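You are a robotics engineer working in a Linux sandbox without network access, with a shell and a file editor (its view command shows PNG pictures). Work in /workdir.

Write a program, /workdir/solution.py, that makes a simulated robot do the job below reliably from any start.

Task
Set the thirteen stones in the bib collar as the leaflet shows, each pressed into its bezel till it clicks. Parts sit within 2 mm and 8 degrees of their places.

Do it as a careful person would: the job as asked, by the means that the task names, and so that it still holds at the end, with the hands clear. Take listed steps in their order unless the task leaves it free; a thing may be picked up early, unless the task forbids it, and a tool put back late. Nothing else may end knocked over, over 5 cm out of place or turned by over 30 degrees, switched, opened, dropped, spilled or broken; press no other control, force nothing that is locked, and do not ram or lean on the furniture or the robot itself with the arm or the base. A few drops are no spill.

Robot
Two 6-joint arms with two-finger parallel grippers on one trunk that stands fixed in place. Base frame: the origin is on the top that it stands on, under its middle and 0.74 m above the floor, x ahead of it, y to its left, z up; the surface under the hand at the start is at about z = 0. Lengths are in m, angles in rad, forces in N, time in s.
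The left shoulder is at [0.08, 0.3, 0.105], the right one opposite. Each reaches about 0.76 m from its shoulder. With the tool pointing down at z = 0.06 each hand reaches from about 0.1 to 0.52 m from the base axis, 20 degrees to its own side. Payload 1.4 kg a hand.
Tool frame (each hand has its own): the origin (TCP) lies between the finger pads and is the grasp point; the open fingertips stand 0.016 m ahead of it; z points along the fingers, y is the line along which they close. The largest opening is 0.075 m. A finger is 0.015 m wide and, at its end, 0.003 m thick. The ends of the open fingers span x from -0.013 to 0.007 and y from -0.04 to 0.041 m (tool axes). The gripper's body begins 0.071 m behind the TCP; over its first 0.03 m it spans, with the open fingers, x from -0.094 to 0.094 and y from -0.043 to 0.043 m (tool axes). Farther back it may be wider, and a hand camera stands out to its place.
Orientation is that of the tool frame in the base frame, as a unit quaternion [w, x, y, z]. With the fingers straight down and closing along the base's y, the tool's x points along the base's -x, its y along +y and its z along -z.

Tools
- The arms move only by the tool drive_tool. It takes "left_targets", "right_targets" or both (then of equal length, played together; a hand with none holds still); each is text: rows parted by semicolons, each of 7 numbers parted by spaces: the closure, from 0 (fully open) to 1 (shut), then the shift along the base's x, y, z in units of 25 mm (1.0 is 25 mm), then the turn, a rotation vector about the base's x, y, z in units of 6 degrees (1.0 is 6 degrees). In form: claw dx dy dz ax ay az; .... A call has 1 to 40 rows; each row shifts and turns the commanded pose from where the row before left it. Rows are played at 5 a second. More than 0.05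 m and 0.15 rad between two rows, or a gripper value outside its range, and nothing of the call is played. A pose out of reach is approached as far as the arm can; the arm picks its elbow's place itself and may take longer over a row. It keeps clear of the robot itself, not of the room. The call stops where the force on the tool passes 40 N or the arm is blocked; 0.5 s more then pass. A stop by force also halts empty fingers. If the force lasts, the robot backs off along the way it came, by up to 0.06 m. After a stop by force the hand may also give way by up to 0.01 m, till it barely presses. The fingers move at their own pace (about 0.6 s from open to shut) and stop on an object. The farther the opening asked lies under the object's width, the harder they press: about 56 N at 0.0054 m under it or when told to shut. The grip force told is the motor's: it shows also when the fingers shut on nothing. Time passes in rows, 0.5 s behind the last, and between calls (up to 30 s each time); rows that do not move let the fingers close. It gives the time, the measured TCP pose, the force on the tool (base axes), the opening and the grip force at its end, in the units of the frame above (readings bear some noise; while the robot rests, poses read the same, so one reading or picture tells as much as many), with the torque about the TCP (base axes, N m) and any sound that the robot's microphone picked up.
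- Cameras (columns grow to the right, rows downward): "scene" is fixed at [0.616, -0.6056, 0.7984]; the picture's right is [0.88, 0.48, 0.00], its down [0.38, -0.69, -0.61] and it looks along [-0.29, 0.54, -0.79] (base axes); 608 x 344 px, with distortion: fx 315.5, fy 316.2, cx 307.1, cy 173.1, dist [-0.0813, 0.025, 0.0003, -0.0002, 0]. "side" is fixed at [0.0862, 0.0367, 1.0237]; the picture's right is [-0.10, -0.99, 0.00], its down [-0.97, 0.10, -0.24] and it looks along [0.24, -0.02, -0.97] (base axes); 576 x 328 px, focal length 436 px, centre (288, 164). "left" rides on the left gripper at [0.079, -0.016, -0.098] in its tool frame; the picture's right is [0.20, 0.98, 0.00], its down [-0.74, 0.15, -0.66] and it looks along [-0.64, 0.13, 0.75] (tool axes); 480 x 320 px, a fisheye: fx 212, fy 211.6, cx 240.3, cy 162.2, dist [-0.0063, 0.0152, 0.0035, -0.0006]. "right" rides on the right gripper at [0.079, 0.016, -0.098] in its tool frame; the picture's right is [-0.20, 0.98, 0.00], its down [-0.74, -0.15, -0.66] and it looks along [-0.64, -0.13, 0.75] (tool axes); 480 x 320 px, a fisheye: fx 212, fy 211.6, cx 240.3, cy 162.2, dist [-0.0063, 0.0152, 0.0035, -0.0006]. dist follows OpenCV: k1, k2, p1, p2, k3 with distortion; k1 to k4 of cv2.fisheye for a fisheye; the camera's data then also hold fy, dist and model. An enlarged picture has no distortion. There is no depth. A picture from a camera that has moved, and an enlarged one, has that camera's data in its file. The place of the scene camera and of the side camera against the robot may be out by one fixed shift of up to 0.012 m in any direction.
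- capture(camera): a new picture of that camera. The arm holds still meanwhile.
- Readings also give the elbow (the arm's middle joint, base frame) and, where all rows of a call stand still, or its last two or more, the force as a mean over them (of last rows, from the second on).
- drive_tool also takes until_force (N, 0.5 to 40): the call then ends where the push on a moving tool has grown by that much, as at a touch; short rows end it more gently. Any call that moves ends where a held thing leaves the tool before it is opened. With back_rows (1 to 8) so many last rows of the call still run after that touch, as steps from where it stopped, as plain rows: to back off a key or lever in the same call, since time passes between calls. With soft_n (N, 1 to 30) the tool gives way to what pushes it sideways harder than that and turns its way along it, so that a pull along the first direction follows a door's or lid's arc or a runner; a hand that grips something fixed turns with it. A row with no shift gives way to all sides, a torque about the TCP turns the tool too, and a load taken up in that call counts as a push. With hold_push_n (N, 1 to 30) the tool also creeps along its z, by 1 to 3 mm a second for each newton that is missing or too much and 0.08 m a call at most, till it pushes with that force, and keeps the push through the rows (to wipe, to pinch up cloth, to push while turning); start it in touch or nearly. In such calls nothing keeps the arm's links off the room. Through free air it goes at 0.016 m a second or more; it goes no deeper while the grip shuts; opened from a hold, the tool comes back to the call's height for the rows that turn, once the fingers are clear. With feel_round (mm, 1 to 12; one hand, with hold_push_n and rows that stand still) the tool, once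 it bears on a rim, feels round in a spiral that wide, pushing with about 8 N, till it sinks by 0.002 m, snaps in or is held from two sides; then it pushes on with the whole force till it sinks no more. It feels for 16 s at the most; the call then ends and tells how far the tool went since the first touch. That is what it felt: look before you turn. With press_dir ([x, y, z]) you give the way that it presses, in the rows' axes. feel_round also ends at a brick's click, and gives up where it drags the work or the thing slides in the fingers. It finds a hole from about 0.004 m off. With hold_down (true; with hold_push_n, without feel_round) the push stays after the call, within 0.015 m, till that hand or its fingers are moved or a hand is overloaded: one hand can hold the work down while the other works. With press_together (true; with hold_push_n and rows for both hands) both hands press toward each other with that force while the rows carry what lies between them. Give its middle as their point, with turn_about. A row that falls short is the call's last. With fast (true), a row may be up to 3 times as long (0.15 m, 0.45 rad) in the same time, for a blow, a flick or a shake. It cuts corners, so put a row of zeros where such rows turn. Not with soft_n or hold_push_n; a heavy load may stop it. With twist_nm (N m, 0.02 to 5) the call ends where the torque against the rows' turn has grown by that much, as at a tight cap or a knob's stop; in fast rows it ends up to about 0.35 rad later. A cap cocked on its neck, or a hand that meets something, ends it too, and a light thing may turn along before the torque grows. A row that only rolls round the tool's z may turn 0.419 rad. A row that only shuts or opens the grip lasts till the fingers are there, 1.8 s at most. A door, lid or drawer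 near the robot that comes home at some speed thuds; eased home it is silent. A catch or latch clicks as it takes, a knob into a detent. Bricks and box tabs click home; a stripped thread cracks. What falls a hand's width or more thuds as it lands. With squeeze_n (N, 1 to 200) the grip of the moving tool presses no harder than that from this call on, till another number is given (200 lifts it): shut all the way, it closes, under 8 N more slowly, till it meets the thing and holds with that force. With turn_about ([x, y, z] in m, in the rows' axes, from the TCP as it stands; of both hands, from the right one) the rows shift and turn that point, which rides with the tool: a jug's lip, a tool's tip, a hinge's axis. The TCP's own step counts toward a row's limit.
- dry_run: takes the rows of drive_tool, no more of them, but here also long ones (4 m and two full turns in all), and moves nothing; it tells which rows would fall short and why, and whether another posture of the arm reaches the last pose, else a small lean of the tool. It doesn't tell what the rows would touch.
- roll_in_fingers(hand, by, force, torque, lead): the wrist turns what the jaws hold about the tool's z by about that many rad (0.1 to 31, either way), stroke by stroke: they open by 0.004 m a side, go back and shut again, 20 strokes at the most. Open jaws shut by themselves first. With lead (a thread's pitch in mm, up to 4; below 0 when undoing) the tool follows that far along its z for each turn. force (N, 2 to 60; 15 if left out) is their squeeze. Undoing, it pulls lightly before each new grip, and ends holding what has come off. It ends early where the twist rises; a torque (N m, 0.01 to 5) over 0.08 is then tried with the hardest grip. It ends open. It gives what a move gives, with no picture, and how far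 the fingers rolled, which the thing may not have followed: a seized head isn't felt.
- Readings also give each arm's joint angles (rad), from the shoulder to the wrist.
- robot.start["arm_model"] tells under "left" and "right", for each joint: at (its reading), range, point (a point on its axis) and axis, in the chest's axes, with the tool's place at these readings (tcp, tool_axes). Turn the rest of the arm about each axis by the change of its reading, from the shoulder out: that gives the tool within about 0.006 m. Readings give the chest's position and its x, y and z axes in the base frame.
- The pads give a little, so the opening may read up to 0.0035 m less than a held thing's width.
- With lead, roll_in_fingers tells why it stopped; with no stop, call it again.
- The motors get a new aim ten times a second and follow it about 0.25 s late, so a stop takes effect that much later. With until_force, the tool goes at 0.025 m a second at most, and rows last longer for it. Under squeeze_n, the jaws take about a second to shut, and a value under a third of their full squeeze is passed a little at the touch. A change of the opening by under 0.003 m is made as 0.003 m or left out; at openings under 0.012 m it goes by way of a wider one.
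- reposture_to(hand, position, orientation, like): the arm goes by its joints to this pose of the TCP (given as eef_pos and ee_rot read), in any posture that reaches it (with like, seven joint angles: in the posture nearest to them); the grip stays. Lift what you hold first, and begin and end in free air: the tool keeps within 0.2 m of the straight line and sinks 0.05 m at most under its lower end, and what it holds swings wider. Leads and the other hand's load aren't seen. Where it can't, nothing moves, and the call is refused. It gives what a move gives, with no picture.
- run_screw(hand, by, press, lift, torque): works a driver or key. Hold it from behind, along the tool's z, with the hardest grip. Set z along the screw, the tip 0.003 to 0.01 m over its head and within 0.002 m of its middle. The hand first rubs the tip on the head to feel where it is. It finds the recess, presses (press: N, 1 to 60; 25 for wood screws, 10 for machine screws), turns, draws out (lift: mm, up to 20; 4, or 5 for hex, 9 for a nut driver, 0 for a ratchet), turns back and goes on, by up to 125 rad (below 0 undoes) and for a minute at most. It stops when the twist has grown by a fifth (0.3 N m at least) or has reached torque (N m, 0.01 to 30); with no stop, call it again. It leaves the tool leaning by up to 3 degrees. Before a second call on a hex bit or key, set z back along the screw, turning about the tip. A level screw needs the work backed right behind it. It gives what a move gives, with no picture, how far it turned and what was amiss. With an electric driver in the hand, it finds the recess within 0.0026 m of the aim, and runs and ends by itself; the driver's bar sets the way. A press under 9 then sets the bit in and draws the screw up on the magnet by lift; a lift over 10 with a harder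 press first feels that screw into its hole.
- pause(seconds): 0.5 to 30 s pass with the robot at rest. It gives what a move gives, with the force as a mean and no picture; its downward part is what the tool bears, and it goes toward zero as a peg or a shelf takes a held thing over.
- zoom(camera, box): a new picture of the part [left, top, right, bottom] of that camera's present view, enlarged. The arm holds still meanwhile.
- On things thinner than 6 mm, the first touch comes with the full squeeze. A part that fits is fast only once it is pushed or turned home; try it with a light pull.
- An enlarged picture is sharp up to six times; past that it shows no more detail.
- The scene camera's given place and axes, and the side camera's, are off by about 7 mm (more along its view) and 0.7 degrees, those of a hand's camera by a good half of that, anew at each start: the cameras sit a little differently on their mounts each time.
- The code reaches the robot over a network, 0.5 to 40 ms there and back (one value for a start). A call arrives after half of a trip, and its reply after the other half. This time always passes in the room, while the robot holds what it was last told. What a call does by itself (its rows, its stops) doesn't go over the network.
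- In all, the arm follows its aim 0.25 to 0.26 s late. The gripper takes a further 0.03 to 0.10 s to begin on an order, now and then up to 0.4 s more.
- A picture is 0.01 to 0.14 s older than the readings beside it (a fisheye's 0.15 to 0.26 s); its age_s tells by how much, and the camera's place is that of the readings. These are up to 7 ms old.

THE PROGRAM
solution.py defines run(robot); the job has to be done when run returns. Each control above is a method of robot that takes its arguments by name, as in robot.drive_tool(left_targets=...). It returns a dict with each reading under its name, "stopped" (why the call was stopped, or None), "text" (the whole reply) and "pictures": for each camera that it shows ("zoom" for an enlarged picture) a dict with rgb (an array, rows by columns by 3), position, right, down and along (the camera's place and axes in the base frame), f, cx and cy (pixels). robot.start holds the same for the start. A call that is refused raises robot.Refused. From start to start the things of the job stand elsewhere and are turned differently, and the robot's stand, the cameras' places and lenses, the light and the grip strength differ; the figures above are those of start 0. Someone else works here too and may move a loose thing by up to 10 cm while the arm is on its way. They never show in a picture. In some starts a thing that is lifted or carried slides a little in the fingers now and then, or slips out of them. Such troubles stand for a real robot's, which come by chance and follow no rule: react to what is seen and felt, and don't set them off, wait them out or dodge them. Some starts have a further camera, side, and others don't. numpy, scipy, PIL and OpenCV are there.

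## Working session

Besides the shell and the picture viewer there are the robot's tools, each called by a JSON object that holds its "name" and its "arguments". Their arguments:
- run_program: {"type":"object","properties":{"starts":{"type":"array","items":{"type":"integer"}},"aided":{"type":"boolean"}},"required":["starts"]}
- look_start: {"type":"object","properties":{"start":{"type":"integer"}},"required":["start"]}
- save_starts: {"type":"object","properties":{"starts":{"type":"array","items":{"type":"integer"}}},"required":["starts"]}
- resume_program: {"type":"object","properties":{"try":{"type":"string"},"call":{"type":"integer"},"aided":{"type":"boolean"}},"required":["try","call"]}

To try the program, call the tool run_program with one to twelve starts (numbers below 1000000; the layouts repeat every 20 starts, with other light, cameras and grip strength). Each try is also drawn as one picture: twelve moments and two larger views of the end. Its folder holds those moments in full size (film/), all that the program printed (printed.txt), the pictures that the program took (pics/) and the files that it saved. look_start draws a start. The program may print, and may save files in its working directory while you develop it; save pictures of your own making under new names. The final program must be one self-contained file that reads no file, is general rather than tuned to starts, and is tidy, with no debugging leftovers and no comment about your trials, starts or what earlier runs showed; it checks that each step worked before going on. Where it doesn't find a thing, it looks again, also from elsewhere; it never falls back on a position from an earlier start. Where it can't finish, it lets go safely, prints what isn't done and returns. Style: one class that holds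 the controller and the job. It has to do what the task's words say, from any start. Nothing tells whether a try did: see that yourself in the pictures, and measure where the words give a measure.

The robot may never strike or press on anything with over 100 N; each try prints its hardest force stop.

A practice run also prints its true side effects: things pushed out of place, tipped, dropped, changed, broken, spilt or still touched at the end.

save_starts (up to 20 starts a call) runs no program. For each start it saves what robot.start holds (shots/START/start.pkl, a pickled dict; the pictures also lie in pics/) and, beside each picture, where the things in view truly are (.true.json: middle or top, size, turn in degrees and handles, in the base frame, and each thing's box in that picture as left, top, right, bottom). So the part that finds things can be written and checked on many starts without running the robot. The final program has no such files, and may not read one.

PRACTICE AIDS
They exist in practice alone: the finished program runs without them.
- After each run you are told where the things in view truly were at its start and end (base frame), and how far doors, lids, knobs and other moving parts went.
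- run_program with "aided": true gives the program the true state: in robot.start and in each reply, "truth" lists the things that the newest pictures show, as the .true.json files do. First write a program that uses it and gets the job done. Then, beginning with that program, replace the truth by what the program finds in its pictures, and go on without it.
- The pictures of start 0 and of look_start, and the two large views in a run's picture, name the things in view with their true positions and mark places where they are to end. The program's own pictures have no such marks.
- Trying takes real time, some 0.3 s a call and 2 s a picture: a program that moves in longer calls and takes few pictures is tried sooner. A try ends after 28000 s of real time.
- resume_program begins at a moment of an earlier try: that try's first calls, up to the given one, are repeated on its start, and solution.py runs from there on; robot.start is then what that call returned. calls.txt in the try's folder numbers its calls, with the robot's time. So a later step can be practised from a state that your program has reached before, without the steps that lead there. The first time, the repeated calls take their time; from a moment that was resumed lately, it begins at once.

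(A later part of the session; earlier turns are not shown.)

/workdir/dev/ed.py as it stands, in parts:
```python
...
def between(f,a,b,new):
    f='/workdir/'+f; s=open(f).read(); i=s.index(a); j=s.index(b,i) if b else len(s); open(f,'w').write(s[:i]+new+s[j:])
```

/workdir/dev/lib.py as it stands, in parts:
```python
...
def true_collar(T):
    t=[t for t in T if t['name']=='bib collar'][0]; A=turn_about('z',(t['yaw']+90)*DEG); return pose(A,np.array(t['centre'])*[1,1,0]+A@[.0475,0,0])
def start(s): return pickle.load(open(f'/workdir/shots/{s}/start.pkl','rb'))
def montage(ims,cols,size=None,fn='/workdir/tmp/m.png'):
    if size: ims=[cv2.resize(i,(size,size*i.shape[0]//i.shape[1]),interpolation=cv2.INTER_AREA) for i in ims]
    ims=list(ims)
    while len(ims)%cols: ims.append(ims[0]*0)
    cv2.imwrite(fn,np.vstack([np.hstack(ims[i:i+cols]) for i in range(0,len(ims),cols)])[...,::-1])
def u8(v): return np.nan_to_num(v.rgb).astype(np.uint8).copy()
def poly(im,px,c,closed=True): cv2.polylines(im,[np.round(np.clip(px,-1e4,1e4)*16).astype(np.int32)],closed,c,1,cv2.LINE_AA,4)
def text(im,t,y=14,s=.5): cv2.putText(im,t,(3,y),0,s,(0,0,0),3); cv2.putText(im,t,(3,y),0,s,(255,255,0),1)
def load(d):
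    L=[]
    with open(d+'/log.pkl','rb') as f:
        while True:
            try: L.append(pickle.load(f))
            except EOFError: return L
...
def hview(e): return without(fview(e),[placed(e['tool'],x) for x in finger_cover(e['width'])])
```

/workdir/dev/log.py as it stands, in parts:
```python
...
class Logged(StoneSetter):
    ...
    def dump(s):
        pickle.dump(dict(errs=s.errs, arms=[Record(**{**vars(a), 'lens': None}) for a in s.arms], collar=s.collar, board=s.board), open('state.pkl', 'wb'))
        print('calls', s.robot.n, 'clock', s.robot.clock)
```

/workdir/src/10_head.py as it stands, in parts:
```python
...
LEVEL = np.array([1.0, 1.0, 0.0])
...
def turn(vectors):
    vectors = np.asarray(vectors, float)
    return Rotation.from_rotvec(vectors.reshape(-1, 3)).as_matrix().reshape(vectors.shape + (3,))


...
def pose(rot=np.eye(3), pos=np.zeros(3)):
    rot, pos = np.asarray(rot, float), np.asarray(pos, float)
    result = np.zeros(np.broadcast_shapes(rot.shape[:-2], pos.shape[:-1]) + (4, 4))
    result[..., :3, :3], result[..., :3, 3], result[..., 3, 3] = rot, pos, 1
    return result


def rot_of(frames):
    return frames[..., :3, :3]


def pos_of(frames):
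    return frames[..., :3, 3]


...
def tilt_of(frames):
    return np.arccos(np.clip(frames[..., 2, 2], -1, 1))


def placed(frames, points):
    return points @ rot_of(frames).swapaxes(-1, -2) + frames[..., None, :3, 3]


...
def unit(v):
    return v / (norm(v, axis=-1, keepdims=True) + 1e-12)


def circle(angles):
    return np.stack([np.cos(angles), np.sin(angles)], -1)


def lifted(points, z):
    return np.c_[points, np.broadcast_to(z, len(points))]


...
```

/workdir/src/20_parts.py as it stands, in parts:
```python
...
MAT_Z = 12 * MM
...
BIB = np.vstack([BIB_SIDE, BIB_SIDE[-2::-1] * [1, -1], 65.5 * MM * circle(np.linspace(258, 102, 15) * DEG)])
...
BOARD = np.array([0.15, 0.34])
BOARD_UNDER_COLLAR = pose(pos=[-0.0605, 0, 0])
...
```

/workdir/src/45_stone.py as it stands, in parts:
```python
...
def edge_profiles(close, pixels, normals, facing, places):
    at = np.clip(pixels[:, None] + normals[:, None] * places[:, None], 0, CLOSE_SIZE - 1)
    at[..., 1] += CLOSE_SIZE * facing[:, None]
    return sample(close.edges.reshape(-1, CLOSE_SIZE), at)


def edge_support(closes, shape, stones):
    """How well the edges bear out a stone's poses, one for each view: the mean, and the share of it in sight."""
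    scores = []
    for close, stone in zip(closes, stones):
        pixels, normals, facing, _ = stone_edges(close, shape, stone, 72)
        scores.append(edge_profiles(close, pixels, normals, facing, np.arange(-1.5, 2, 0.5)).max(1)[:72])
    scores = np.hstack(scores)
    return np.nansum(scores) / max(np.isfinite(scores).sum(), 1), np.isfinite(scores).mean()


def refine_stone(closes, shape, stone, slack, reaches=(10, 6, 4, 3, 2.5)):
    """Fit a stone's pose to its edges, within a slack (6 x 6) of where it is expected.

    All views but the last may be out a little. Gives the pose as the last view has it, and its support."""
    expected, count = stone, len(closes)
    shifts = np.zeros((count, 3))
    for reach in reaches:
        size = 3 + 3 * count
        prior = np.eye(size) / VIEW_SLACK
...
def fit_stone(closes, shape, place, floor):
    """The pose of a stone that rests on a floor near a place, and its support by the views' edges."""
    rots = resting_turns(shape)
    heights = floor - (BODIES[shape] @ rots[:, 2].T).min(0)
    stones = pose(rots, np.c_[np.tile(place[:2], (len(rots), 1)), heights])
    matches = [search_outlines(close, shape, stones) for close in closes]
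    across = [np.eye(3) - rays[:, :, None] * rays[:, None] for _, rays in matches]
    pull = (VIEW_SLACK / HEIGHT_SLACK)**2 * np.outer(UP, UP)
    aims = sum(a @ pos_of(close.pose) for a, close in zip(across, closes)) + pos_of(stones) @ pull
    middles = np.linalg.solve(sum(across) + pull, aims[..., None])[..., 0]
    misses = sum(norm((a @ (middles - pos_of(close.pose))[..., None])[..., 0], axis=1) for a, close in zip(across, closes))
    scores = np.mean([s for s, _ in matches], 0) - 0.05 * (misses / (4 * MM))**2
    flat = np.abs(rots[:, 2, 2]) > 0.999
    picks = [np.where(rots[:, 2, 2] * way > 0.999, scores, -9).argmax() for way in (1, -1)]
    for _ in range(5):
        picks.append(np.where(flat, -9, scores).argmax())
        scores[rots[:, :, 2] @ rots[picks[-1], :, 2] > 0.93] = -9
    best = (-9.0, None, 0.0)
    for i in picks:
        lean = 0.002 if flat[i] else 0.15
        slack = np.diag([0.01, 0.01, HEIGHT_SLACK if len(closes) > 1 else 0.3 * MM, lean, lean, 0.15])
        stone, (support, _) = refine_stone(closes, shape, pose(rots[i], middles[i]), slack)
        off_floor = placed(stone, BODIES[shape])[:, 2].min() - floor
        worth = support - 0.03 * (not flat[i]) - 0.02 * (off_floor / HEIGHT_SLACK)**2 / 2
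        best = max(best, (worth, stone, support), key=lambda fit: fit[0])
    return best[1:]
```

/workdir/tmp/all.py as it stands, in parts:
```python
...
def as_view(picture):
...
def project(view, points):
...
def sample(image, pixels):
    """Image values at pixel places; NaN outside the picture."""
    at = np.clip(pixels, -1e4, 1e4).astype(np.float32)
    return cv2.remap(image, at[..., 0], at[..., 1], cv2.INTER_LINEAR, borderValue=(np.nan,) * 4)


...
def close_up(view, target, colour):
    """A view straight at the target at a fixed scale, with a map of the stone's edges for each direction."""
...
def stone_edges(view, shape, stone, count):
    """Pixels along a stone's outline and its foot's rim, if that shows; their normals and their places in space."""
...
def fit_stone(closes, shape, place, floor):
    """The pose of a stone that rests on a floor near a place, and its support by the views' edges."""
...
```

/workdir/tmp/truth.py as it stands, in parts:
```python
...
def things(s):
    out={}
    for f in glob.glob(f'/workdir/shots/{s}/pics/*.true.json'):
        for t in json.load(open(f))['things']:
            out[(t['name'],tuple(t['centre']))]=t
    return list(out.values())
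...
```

View /workdir/start0/pics/000_scene.png

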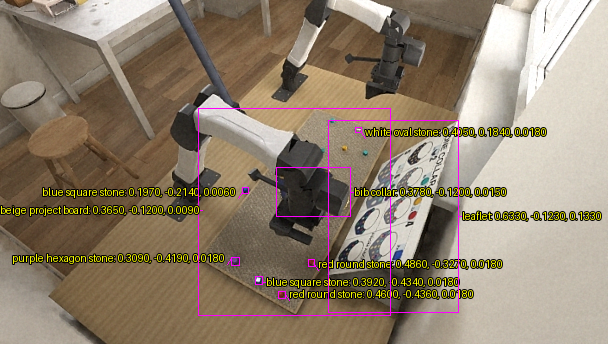

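```bash
cd /workdir && cat tmp/truth.py | head -30; ls shots runs | head -150 | tr '\n' ' '; cat tmp/s1.py; cat tmp/s5.py; cat tmp/s6.py
```

```text
import json,glob,pickle
def things(s):
    out={}
    for f in glob.glob(f'/workdir/shots/{s}/pics/*.true.json'):
        for t in json.load(open(f))['things']:
            out[(t['name'],tuple(t['centre']))]=t
    return list(out.values())
if __name__=='__main__':
  for s in range(20):
    T=things(s)
    d=pickle.load(open(f'shots/{s}/start.pkl','rb'))
    print('---',s,len(T),d['left_eef_pos'],d['right_eef_pos'],d['chest position'],d['left_elbow'])
    for t in sorted(T,key=lambda t:t['name']):
        print('  ',t['name'],t['centre'],t['size'] if 'stone' not in t['name'] else '',t['yaw'],t['tilt'])
runs: 002_start1 003_start1 004_start0 005_start11 005_start2 005_start6 006_start6 007_start1 007_start10 007_start14 007_start17 007_start2 007_start3 008_start10 008_start17 008_start5 008_start6 009_start5 009_start7 010_start5 011_start1 011_start12 011_start9 012_start1 012_start9 013_start0 013_start19 013_start4 013_start6 014_start1 014_start10 014_start11 014_start13 014_start14 014_start16 014_start2 014_start3 014_start4 014_start6  shots: 0 1 10 11 12 13 14 15 16 17 18 19 2 3 4 5 6 7 8 9 exec(open('/workdir/dev/lib.py').read())
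np.set_printoptions(precision=2)
D=pickle.load(open('tmp/stones.pkl','rb'))
def chroma(rgb):
    l=np.log(rgb+8); return np.stack([(l[...,0]-l[...,2])/2**.5,(2*l[...,1]-l[...,0]-l[...,2])/6**.5],-1)
S={}
for e in D:
    v=hview(e); P=np.array(e['t']['centre']); u=project(v,P); k=v.focal[0]/norm(pos_of(v.pose)-P)*MM
    yy,xx=np.mgrid[:480,:480]; r=np.hypot(xx-u[0],yy-u[1])/k; c=chroma(blurred(v.rgb,1.5))
    a=np.nanmedian(c[r<6],0); b=np.nanmedian(c[(r>16)&(r<24)],0); on=P[2]>.016
    S.setdefault(e['colour'],[]).append(a); S.setdefault('bg mat' if on else 'bg table',[]).append(b)
    if e['colour']=='white': S.setdefault('white-bg',[]).append(a-b)
for k,a in S.items():
    a=np.array(a); ang=np.degrees(np.arctan2(a[:,1],a[:,0])); ang=np.where(ang<-90,ang+360,ang)
    print(k,len(a),'med',np.median(a,0),'min',a.min(0),'max',a.max(0),'ang',np.percentile(ang,[0,50,100]).round(),'mag',np.percentile(norm(a,axis=1),[0,50,100]))
ims=[]
for d in ('1','10','16','2'):
    L=[e for e in load('runs/014_start'+d) if e['tag']=='tile']; B=L[0]['board']
    g=plane_grid((-.34,.2),(-.52,.52),1.6*MM,.014); im=np.zeros(g.shape,np.float32); best=np.full(g.shape[:2],9.)
    for e in L:
        v=hview(e); v.rgb=blurred(v.rgb,1.2); G=placed(B,g); p=sample(v.rgb,project(v,G)); dist=np.where(np.isfinite(p[...,0]),norm(G-e['target'],axis=2),9); m=dist<best; im[m]=p[m]; best[m]=dist[m]
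    ims.append(im[::-1,::-1].astype(np.uint8))
montage(ims,2)
exec(open('/workdir/dev/lib.py').read())
cv2.setNumThreads(1)
np.set_printoptions(precision=1)
D=pickle.load(open('tmp/stones.pkl','rb')); part=int(sys.argv[1]); rng=np.random.default_rng(part); R=[]; nr=0
for a,b in list(zip(D[::2],D[1::2])):
    assert a['tag']==b['tag']
    nr+=a['shape']=='round'
    if a['shape']=='round' and not a['t']['tilt'] and nr%3: continue
    R.append((a,b))
R=R[part::2]; out=[]
for a,b in R:
    t=a['t']; sh=a['shape']; P=np.array(t['centre']); G=P+rng.normal(0,.003,3)*LEVEL; floor=MAT_Z*(t['foot_top_z'][0]>.008); t0=time.time()
    cl=[close_up(hview(e),G,a['colour']) for e in (a,b)]
    T1,s1=fit_stone(cl[:1],sh,G,floor); t1=time.time(); T,s=fit_stone(cl,sh,G,floor); t1=time.time()-t1
    mid=placed(T,np.array([[.00355*(sh=='drop'),0,0]]))[0]; per=360/SYMMETRY[sh]; dy=(np.degrees(yaw_of(T))-t['yaw']-90+per/2)%per-per/2
    out.append(dict(run=a['run'],h=a['h'][0]+b['h'][0],tag=a['tag'],tt=t['tilt'],t1=np.degrees(tilt_of(T1)),t2=np.degrees(tilt_of(T)),s1=s1,s=s,d=(mid-P)*1000,dy=dy if sh!='round' and not t['tilt'] else 0,time=t1,P=P))
pickle.dump(out,open(f'tmp/s5_{part}.pkl','wb'))
import pickle,numpy as np
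np.set_printoptions(precision=1,suppress=True,linewidth=200)
O=sorted(sum((pickle.load(open(f'tmp/s5_{p}.pkl','rb')) for p in (0,1)),[]),key=lambda o:(o['run'],o['P'][1]))
for o in O:
    bad=abs(o['t2']-o['tt'])>6 or abs(o['dy'])>3 or o['s']<.62 or abs(o['t1']-o['tt'])>10
    if bad or o['tt']: print('!' if bad else ' ',o['run'],o['h'],o['tag'][:12],o['tt'],'%.0f %.0f s %.2f %.2f dy %.1f'%(o['t1'],o['t2'],o['s1'],o['s'],o['dy']),o['d'])
print(len(O),'time',max(o['time'] for o in O),'dy',np.median([abs(o['dy']) for o in O if o['dy']]))
for r in sorted({o['run'] for o in O}): print(r,'dz',np.array([o['d'][2] for o in O if o['run']==r]),'xy max',max(np.hypot(*o['d'][:2]) for o in O if o['run']==r).round(1))
```

```bash
cd /workdir && cat > tmp/map.py <<'E'
exec(open('/workdir/dev/lib.py').read())
sys.path.insert(0,'tmp'); from truth import things
ims=[]; col=dict(red=(220,0,0),yellow=(220,200,0),green=(0,170,0),teal=(0,180,180),blue=(0,0,255),purple=(160,0,200),white=(255,255,255))
allp=[]
for s in range(20):
    T=things(s); im=np.full((210,330,3),120,np.uint8); k=250
    px=lambda p:np.c_[165-np.atleast_2d(p)[:,1]*k,200-np.atleast_2d(p)[:,0]*k]
    C=true_collar(T); B=C@BOARD_UNDER_COLLAR
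    poly(im,px(placed(B,lifted(BOARD*[(1,1),(-1,1),(-1,-1),(1,-1)],0))),(200,180,120)); poly(im,px(placed(C,lifted(BIB,0))),(0,0,80))
    for y in (.3,-.3): poly(im,px(np.array([.06,y])+.46*circle(np.arange(60)/9.5)),(90,90,90)); poly(im,px(np.array([.06,y])+.03*circle(np.arange(60)/9.5)),(0,0,0))
    S=[]
    for t in T:
        if 'stone' in t['name'] and not any(norm(np.array(t['centre'])-u['centre'])<.005 for u in S): S.append(t)
    for t in S:
        u=px(t['centre'])[0]; cv2.circle(im,tuple(int(a) for a in u),3,col[t['name'].split()[0]],-1)
        if t['tilt']: cv2.circle(im,tuple(int(a) for a in u),6,(255,120,0),1)
        allp.append(placed(inv(B),np.array([t['centre']]))[0])
    text(im,'%d n%d'%(s,len(S))); ims.append(im)
montage(ims,4); allp=np.array(allp); print(allp.min(0),allp.max(0),np.percentile(allp[:,0],[1,5,50,95,99]),np.percentile(allp[:,1],[1,5,50,95,99]))
im=np.zeros((400,700,3),np.uint8)
poly(im,np.array([350,170])-600*(BOARD*[(1,1),(-1,1),(-1,-1),(1,-1)])[:,::-1],(200,180,120))
for p in allp: cv2.circle(im,(int(350-600*p[1]),int(170-600*p[0])),2,(255,255,255),-1)
cv2.imwrite('tmp/m2.png',im)
E
python3 tmp/map.py
```

```text
[-0.267 -0.362  0.006] [0.135 0.36  0.018] [-0.207 -0.17  -0.002  0.114  0.128] [-0.358 -0.316  0.057  0.306  0.354]
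```

View /workdir/tmp/m.png

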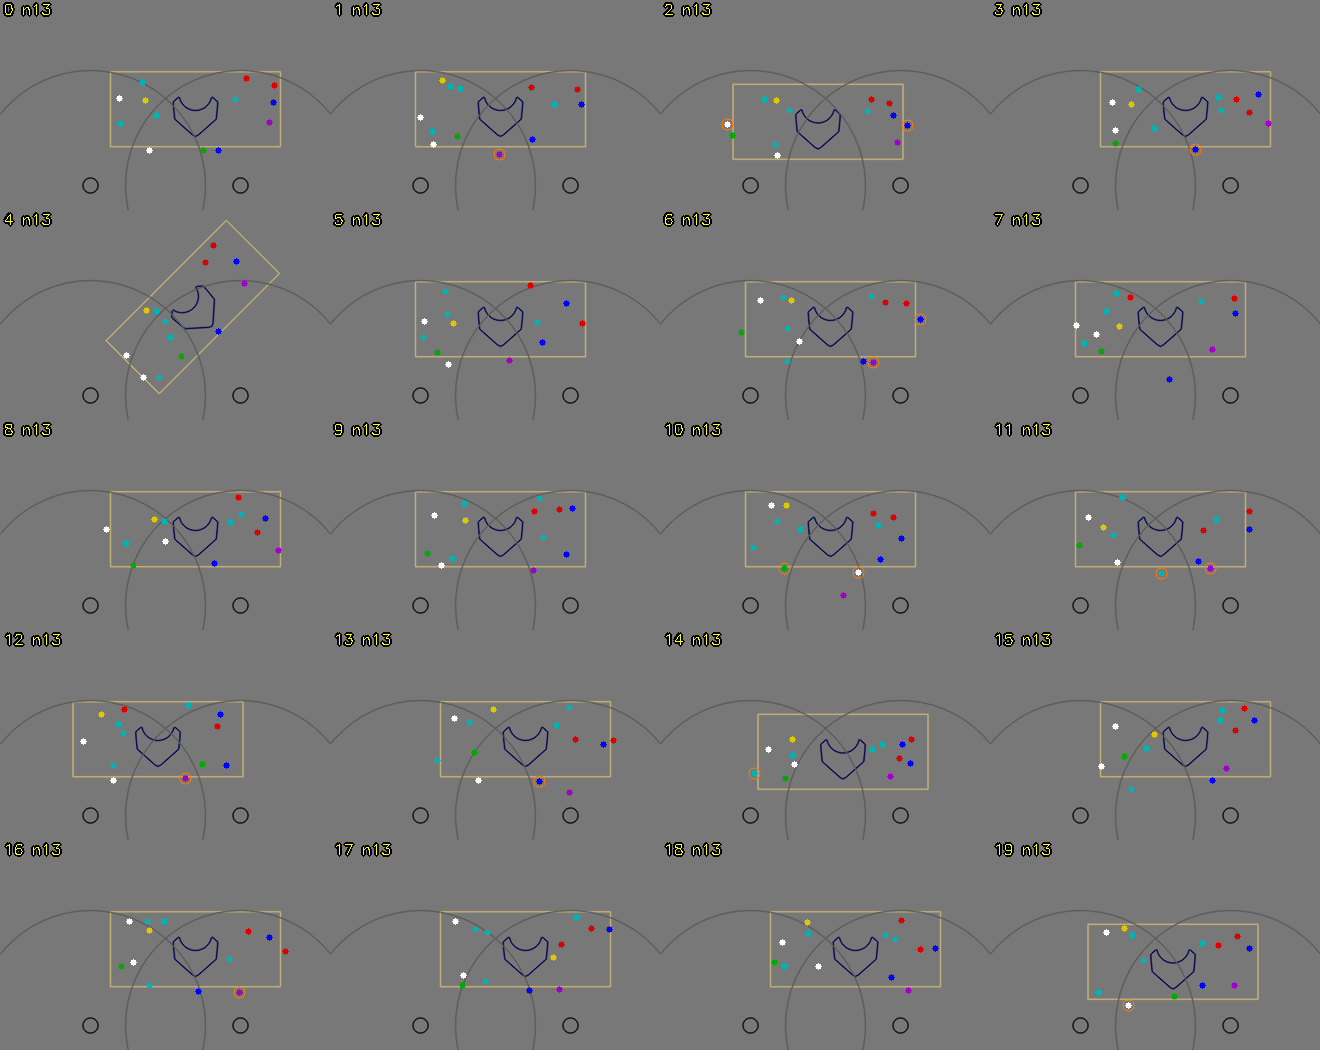

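View /workdir/tmp/m2.png

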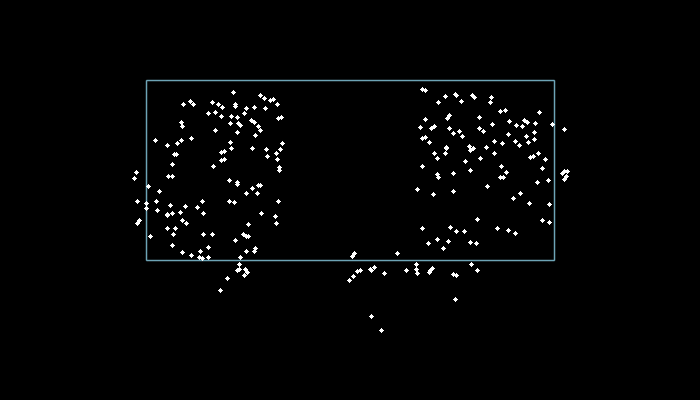

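```bash
cd /workdir && cat > tmp/leaf.py <<'E'
exec(open('/workdir/dev/lib.py').read())
sys.path.insert(0,'tmp'); from truth import things
ims=[]
for s in range(20):
    st=start(s); T=things(s); B=true_collar(T)@BOARD_UNDER_COLLAR
    L=[t for t in T if t['name']=='leaflet'][0]
    if s<2: print(L, placed(inv(B),np.array([L['centre']])))
    c=np.array(L['centre']); up=rot_of(B)@unit(np.array([1,0,1.9])); rt=-B[:3,1]
    g=c+np.arange(.16,-.16,-.0016)[:,None,None]*up+np.arange(-.26,.26,.0016)[:,None]*rt
    best=None
    for n,p in st['pictures'].items():
        if n in('left','right'): continue
        v=as_view(p); im=sample(v.rgb,project(v,g)); sc=np.isfinite(im).mean()*(2 if n=='side' else 1)
        if best is None or sc>best[0]: best=(sc,im,n)
    im=np.nan_to_num(best[1]).astype(np.uint8); text(im,'%d %s'%(s,best[2])); ims.append(im)
montage(ims,4)
E
python3 tmp/leaf.py; python3 tmp/s1.py >/dev/null 2>&1; cp tmp/m.png tmp/m2.png; python3 tmp/leaf.py >/dev/null
```

```text
{'name': 'leaflet', 'centre': [0.633, -0.123, 0.133], 'size': [0.42, 0.193, 0.265], 'yaw': -90.0, 'tilt': 0, 'foot_top_z': [0.0, 0.265], 'box': [-5, 118, 143, 380]} [[ 0.268 -0.003  0.133]]
{'name': 'leaflet', 'centre': [0.633, -0.012, 0.133], 'size': [0.42, 0.193, 0.265], 'yaw': -91.0, 'tilt': 0, 'foot_top_z': [0.0, 0.265], 'box': [-5, 123, 167, 380]} [[0.268 0.008 0.133]]
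```

View /workdir/tmp/m.png

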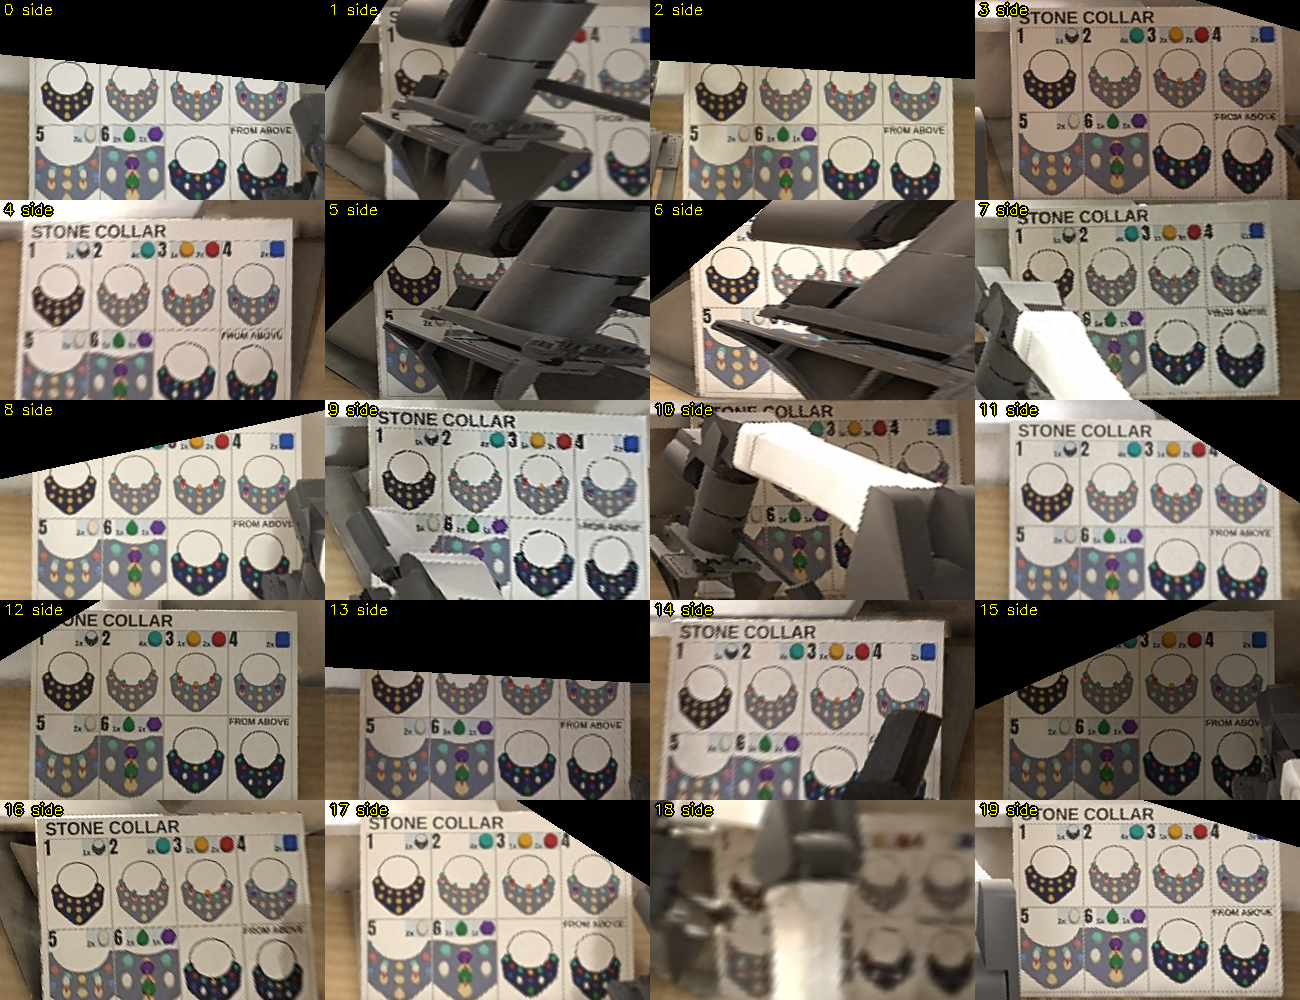

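View /workdir/tmp/m2.png

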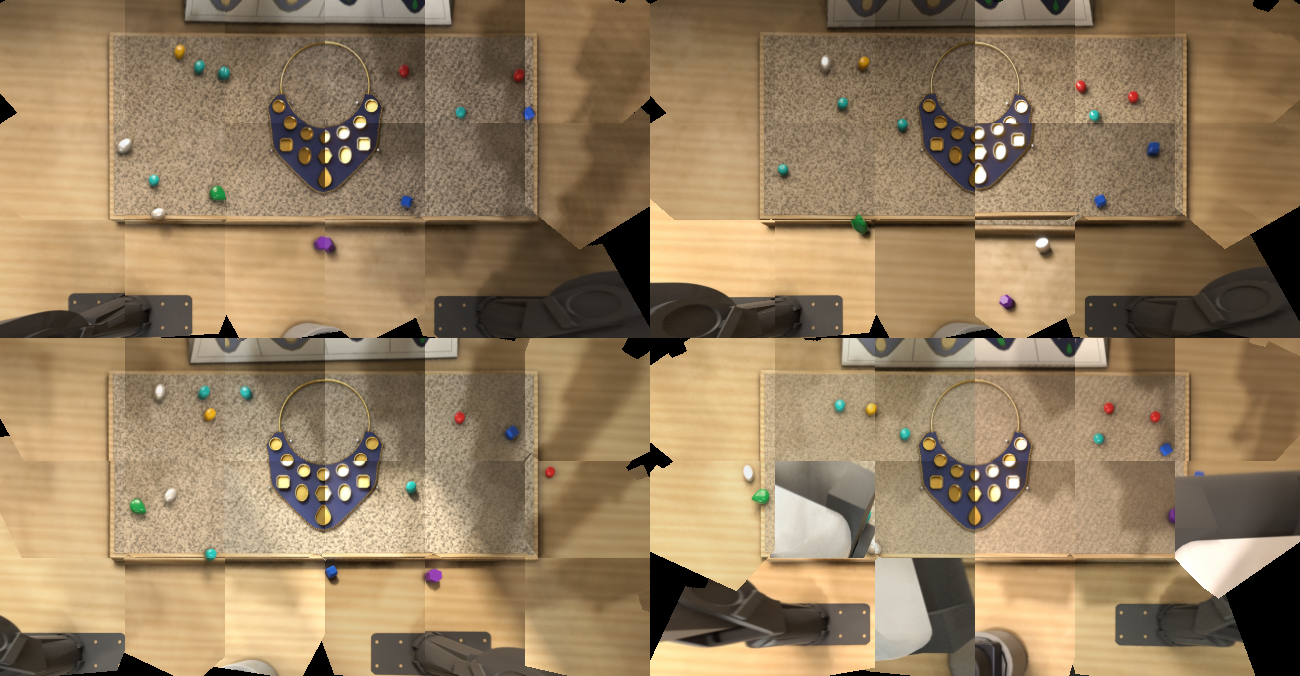

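```bash
cd /workdir && cat > tmp/occ.py <<'E'
exec(open('/workdir/dev/lib.py').read())
R=[]
for d in (1,2,4,6,10,11,14,16):
    L=load('runs/014_start%d'%d); S=pickle.load(open('runs/014_start%d/state.pkl'%d,'rb')); A={a.side:a for a in S['arms']}
    if d==1: print(A['left'].points,A['left'].axes,A['left'].start,np.degrees(A['left'].limits))
    for e in L:
        if not e['tag']: continue
        a=A[e['h']]; q=e['joints']; r=turn(a.axes*(q-a.start)[:,None]); links=pose(r,a.points-(r@a.points[...,None])[...,0])
        F=links[0]@links[1]; sh=placed(links[0],a.points[1:2])[0]; el=placed(F,a.points[2:3])[0]
        up=np.linspace(sh,el,15); ray=np.linspace(pos_of(e['view'].pose),e['target'],15)
        R.append((norm(up[:,None]-ray,axis=2).min(),d,e['tag'],np.degrees(q),e['view'].rgb,norm(up-ray[0],axis=1).min()))
R.sort(key=lambda r:r[0]); ims=[]
for r in R[:24]:
    im=cv2.resize(r[4],(200,200)); text(im,'%.0f %.0f s%d q%.0f'%(r[0]*1e3,r[5]*1e3,r[1],r[3][1])); ims.append(im)
montage(ims,6)
E
python3 tmp/occ.py
```

```text
[[0.06  0.3   0.064]
 [0.08  0.3   0.105]
 [0.193 0.299 0.344]
 [0.445 0.297 0.354]
 [0.483 0.297 0.28 ]
 [0.443 0.297 0.245]] [[ 0.     0.    -1.   ]
 [ 0.008  1.     0.   ]
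 [ 0.008  1.     0.   ]
 [ 0.008  1.     0.   ]
 [ 1.    -0.008 -0.016]
 [ 0.016  0.008  1.   ]] [0.008 0.44  1.328 1.389 1.563 0.007] [[-148.  173.]
 [ -88.  118.]
 [   2.  175.]
 [ -88.   88.]
 [   2.  178.]
 [-118.  118.]]
```

View /workdir/tmp/m.png

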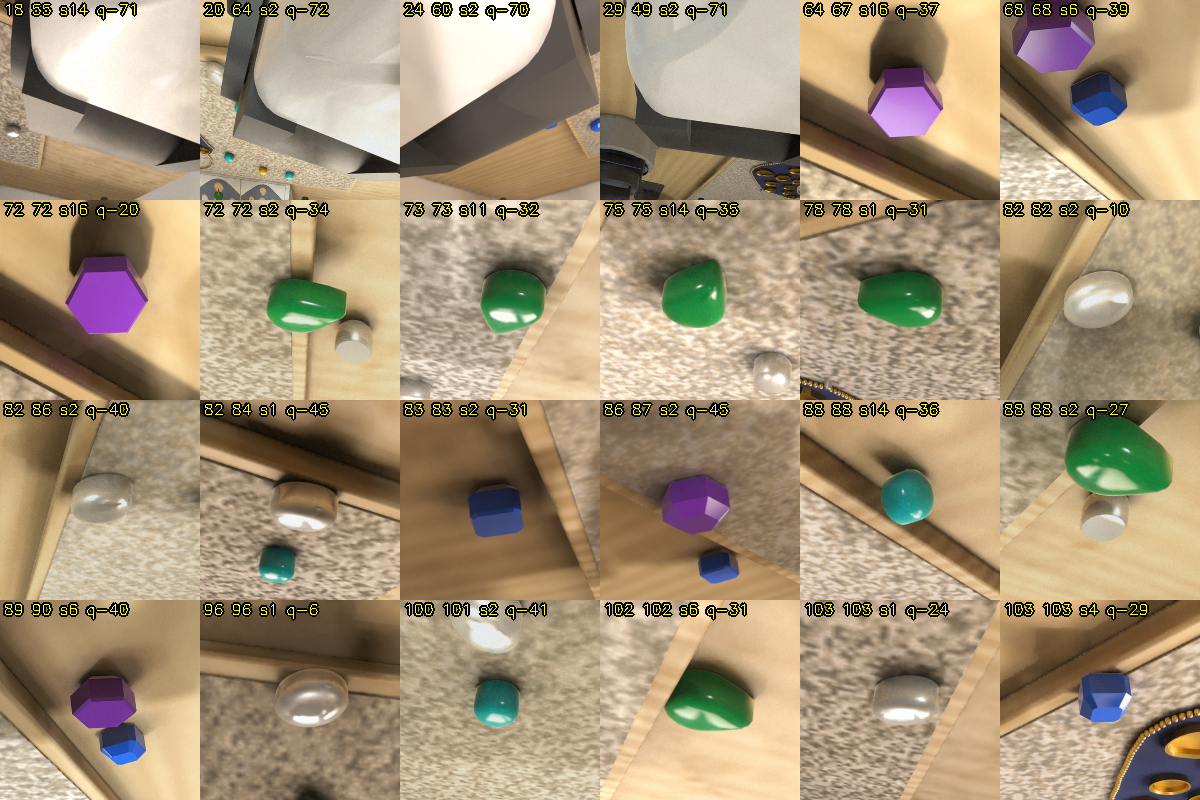

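```bash
cd /workdir && python3 tmp/s6.py | grep -v '^[0-9]' | head -30; cat > tmp/s7.py <<'E'
exec(open('/workdir/dev/lib.py').read())
D=pickle.load(open('tmp/stones.pkl','rb'))
O=sum((pickle.load(open(f'tmp/s5_{p}.pkl','rb')) for p in (0,1)),[])
ims=[]
for o in O:
    if abs(o['t2']-o['tt'])<20: continue
    a,b=[e for e in D if e['run']==o['run'] and norm(np.array(e['t']['centre'])-o['P'])<1e-4]
    t=a['t']; sh=a['shape']; P=o['P']; floor=MAT_Z*(t['foot_top_z'][0]>.008)
    cl=[close_up(hview(e),P,a['colour']) for e in (a,b)]
    T,s=fit_stone(cl,sh,P,floor); print(o['run'],t,np.degrees(tilt_of(T)),s)
    for c in cl:
        im=u8(c); px=stone_edges(c,sh,T,72)[0]
        for p in px: cv2.circle(im,tuple(int(x) for x in p),1,(255,0,255),-1)
        ims+= [im[60:324,60:324],np.dstack([np.uint8(255*np.nan_to_num(c.edges).max(0))]*3)[60:324,60:324]]
montage(ims,4)
E
python3 tmp/s7.py
```

```text
  1 rr purple hexag 180 180 180 s 0.83 0.87 dy 0.0 [-1.5 -1.9 -0.6]
  10 rr white oval s 180 180 180 s 0.84 0.79 dy 0.0 [-1.8 -0.2 -2.9]
! 10 ll green drop s 48 117 51 s 0.87 0.83 dy 0.0 [-2.5  1.2 -0.8]
  11 rr purple hexag 54 52 52 s 0.91 0.90 dy 0.0 [-3.6 -1.1 -0.7]
! 11 rr teal round s 136 115 45 s 0.85 0.88 dy 0.0 [-3.9 -0.9  0.1]
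! 14 ll green drop s 0 87 0 s 0.63 0.77 dy -0.6 [-2.5  1.5 -1.8]
  14 ll teal round s 90 94 92 s 0.91 0.92 dy 0.0 [-1.7  1.7 -0.8]
  16 rr purple hexag 180 180 180 s 0.84 0.81 dy 0.0 [-3.3 -0.8 -0.4]
  2 rr blue square  180 180 180 s 0.81 0.90 dy 0.0 [-4.2 -2.2  0.2]
! 2 rr red round st 0 0 180 s 0.85 0.79 dy 0.0 [-3.9 -2.9 -1.8]
! 2 ll white oval s 180 152 180 s 0.56 0.78 dy 0.0 [-2.2  2.5  0.2]
! 4 rr green drop s 0 21 0 s 0.61 0.71 dy 0.6 [-2.4  0.1 -3.5]
! 4 ll teal round s 0 0 180 s 0.85 0.77 dy 0.0 [-2.4  2.7 -0.7]
! 4 ll white oval s 0 52 0 s 0.87 0.88 dy 1.2 [-3.7 -2.   4.4]
! 4 ll white oval s 0 166 0 s 0.60 0.88 dy 0.8 [-0.9 -0.4  4.6]
  6 rr blue square  180 180 180 s 0.82 0.89 dy 0.0 [-1.6 -1.2 -0.1]
  6 rr purple hexag 180 180 180 s 0.84 0.87 dy 0.0 [-1.6 -0.7 -1.8]
2 {'name': 'red round stone', 'centre': [0.388, -0.258, 0.018], 'size': [0.016, 0.016, 0.012], 'yaw': 172.0, 'tilt': 0, 'foot_top_z': [0.012, 0.024]} 0.0144476744542345 0.8092448446485732
11 {'name': 'teal round stone', 'centre': [0.187, -0.026, 0.007], 'size': [0.016, 0.016, 0.012], 'yaw': 81.0, 'tilt': 136, 'foot_top_z': [-0.004, 0.018]} 45.615450229778865 0.8846960067749023
4 {'name': 'teal round stone', 'centre': [0.395, 0.033, 0.018], 'size': [0.016, 0.016, 0.012], 'yaw': -51.0, 'tilt': 0, 'foot_top_z': [0.012, 0.024]} 179.98878085705718 0.7778006659613715
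```

View /workdir/tmp/m.png

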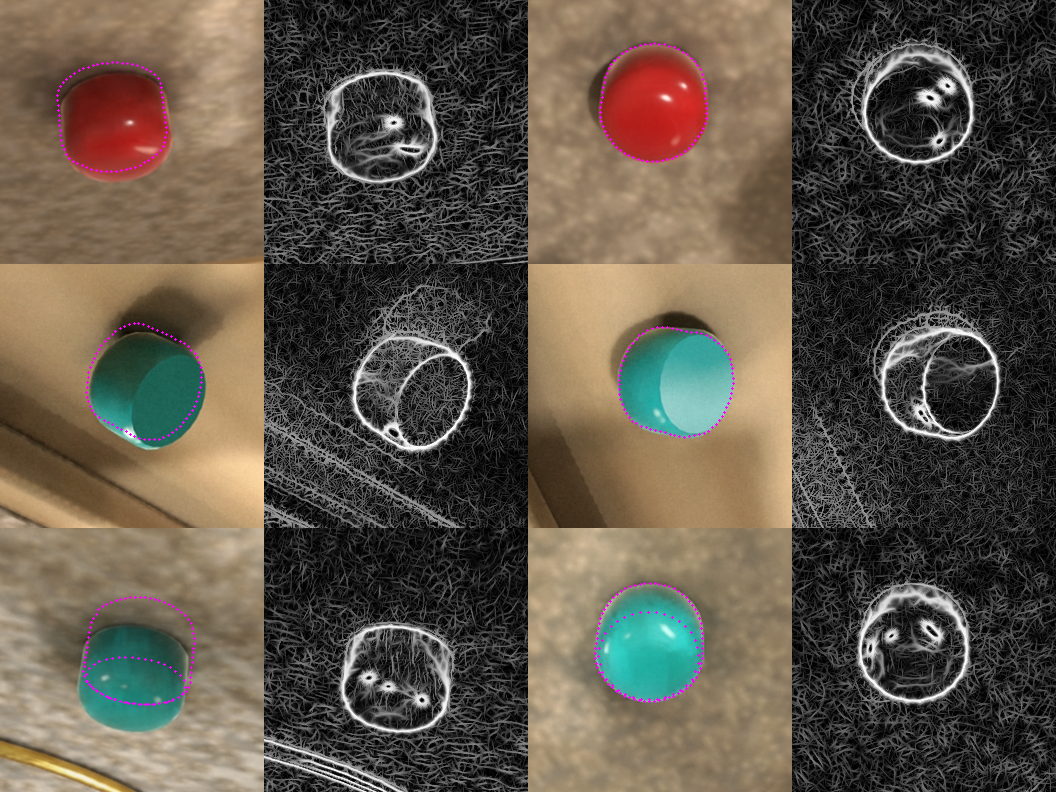

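```bash
cd /workdir && python3 - <<'E'
import sys; sys.path.insert(0,'dev'); from ed import *
between('src/45_stone.py','def edge_support','def refine_stone','''def edge_support(closes, shape, stones):
    """How well the edges bear out a stone's poses, one for each view; a foot that should show has to."""
    outline, foot = [], [0.0]
    for close, stone in zip(closes, stones):
        pixels, normals, facing, _ = stone_edges(close, shape, stone, 72)
        scores = edge_profiles(close, pixels, normals, facing, np.arange(-1.5, 2, 0.5)).max(1)
        outline.append(scores[:72])
        inner = scores[72:][(((pixels[:72] - pixels[72:, None]) * normals[:72]).sum(2).min(1) > 6)]
        foot += list(inner[np.isfinite(inner)] - 0.4)
    outline = np.hstack(outline)
    return (np.nansum(outline) + 2 * sum(foot)) / max(np.isfinite(outline).sum(), 20)


''')
sub('src/45_stone.py','stone, (support, _) = refine_stone','stone, support = refine_stone')
E
cat > tmp/s8.py <<'E'
exec(open('/workdir/dev/lib.py').read())
cv2.setNumThreads(1)
np.set_printoptions(precision=1)
D=pickle.load(open('tmp/stones.pkl','rb')); part=int(sys.argv[1]); rng=np.random.default_rng(part)
R=list(zip(D[::2],D[1::2]))[part::2]; out=[]
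_r=refine_stone; H=[]
def refine_stone(*a,**k):
    r=_r(*a,**k); H.append((np.degrees(tilt_of(r[0])),r[1])); return r
for a,b in R:
    t=a['t']; sh=a['shape']; P=np.array(t['centre']); G=P+rng.normal(0,.003,3)*LEVEL; floor=MAT_Z*(t['foot_top_z'][0]>.008)
    cl=[close_up(hview(e),G,a['colour']) for e in (a,b)]; H.clear()
    T,s=fit_stone(cl,sh,G,floor); wrong=max([x for tt,x in H if abs(tt-t['tilt'])>30]+[0])
    out.append((s-wrong,a['run'],a['tag'][:12],t['tilt'],round(np.degrees(tilt_of(T))),round(s,2),round(wrong,2)))
pickle.dump(out,open(f'tmp/s8_{part}.pkl','wb'))
E
python3 tmp/s8.py 0 & python3 tmp/s8.py 1; wait; python3 -c "
import pickle
O=sorted(sum((pickle.load(open(f'tmp/s8_{p}.pkl','rb')) for p in (0,1)),[]))
print(len(O),sum(abs(o[3]-o[4])>8 for o in O),min(o[5] for o in O))
for o in O[:14]: print('%.3f'%o[0],*o[1:])"
```

```text
103 8 0.36
-0.012 6 red round st 0 0 0.81 0.82
0.000 1 purple hexag 180 0 0.84 0.84
0.000 16 purple hexag 180 0 0.81 0.81
0.000 2 blue square  180 0 0.85 0.85
0.000 4 teal round s 0 180 0.76 0.76
0.000 6 blue square  180 0 0.86 0.86
0.000 6 purple hexag 180 0 0.84 0.84
0.005 4 teal round s 0 0 0.84 0.83
0.006 14 green drop s 0 0 0.76 0.75
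0.006 16 white oval s 0 0 0.86 0.85
0.012 1 red round st 0 0 0.8 0.79
0.014 10 white oval s 0 0 0.85 0.84
0.021 14 teal round s 0 0 0.83 0.81
0.024 11 teal round s 0 0 0.83 0.81
```

```bash
cd /workdir && cat > tmp/s9.py <<'E'
exec(open('/workdir/dev/lib.py').read())
np.set_printoptions(precision=2)
D=pickle.load(open('tmp/stones.pkl','rb')); R=list(zip(D[::2],D[1::2])); ims=[]
_r=refine_stone; H=[]
def refine_stone(*a,**k):
    r=_r(*a,**k); H.append(r); return r
for a,b in R:
    t=a['t']
    if (a['run'],a['tag'][:3],t['tilt']) not in [('1','pur',180),('2','blu',180),('10','whi',180),('6','red',0),('4','tea',0)] and (int(a['run']),a['tag'][:3],t['tilt']) not in [(1,'pur',180),(2,'blu',180),(10,'whi',180),(6,'red',0),(4,'tea',0)]: continue
    sh=a['shape']; P=np.array(t['centre']); floor=MAT_Z*(t['foot_top_z'][0]>.008)
    cl=[close_up(hview(e),P,a['colour']) for e in (a,b)]; H.clear(); fit_stone(cl,sh,P,floor)
    print(a['run'],a['tag'],[(round(np.degrees(tilt_of(T))),round(s,2)) for T,s in H])
    c=cl[1]; T=H[1][0]; im=u8(c); px=stone_edges(c,sh,T,72)[0]; e=np.dstack([np.uint8(255*np.nan_to_num(c.edges).max(0))]*3)
    for p in px: cv2.circle(e,tuple(int(round(x)) for x in p),0,(255,0,255),-1)
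    ims+= [im[92:292,92:292],e[92:292,92:292]]
montage(ims,6)
E
python3 tmp/s9.py
```

```text
1 purple hexagon stone [(0, np.float64(0.83)), (180, np.float64(0.8)), (167, np.float64(0.65)), (48, np.float64(0.63)), (13, np.float64(0.71)), (21, np.float64(0.62)), (58, np.float64(0.66))]
10 white oval stone [(0, np.float64(0.78)), (180, np.float64(0.92)), (165, np.float64(0.73)), (23, np.float64(0.45)), (17, np.float64(0.63)), (91, np.float64(0.57)), (118, np.float64(0.48))]
2 blue square stone [(0, np.float64(0.85)), (180, np.float64(0.78)), (138, np.float64(0.6)), (45, np.float64(0.71)), (14, np.float64(0.73)), (44, np.float64(0.68)), (168, np.float64(0.68))]
4 teal round stone [(0, np.float64(0.82)), (180, np.float64(0.73)), (22, np.float64(0.75)), (68, np.float64(0.71)), (88, np.float64(0.7)), (90, np.float64(0.64)), (157, np.float64(0.69))]
4 teal round stone [(0, np.float64(0.83)), (180, np.float64(0.74)), (71, np.float64(0.83)), (18, np.float64(0.81)), (73, np.float64(0.75)), (109, np.float64(0.65)), (93, np.float64(0.65))]
4 teal round stone [(0, np.float64(0.84)), (180, np.float64(0.76)), (153, np.float64(0.62)), (88, np.float64(0.51)), (29, np.float64(0.66)), (78, np.float64(0.59)), (74, np.float64(0.57))]
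4 teal round stone [(0, np.float64(0.7)), (180, np.float64(0.69)), (52, np.float64(0.63)), (156, np.float64(0.63)), (25, np.float64(0.65)), (88, np.float64(0.56)), (50, np.float64(0.62))]
6 red round stone [(0, np.float64(0.85)), (180, np.float64(0.77)), (166, np.float64(0.77)), (12, np.float64(0.86)), (71, np.float64(0.79)), (108, np.float64(0.66)), (108, np.float64(0.66))]
6 red round stone [(0, np.float64(0.81)), (180, np.float64(0.72)), (30, np.float64(0.79)), (69, np.float64(0.76)), (156, np.float64(0.77)), (48, np.float64(0.77)), (111, np.float64(0.63))]
```

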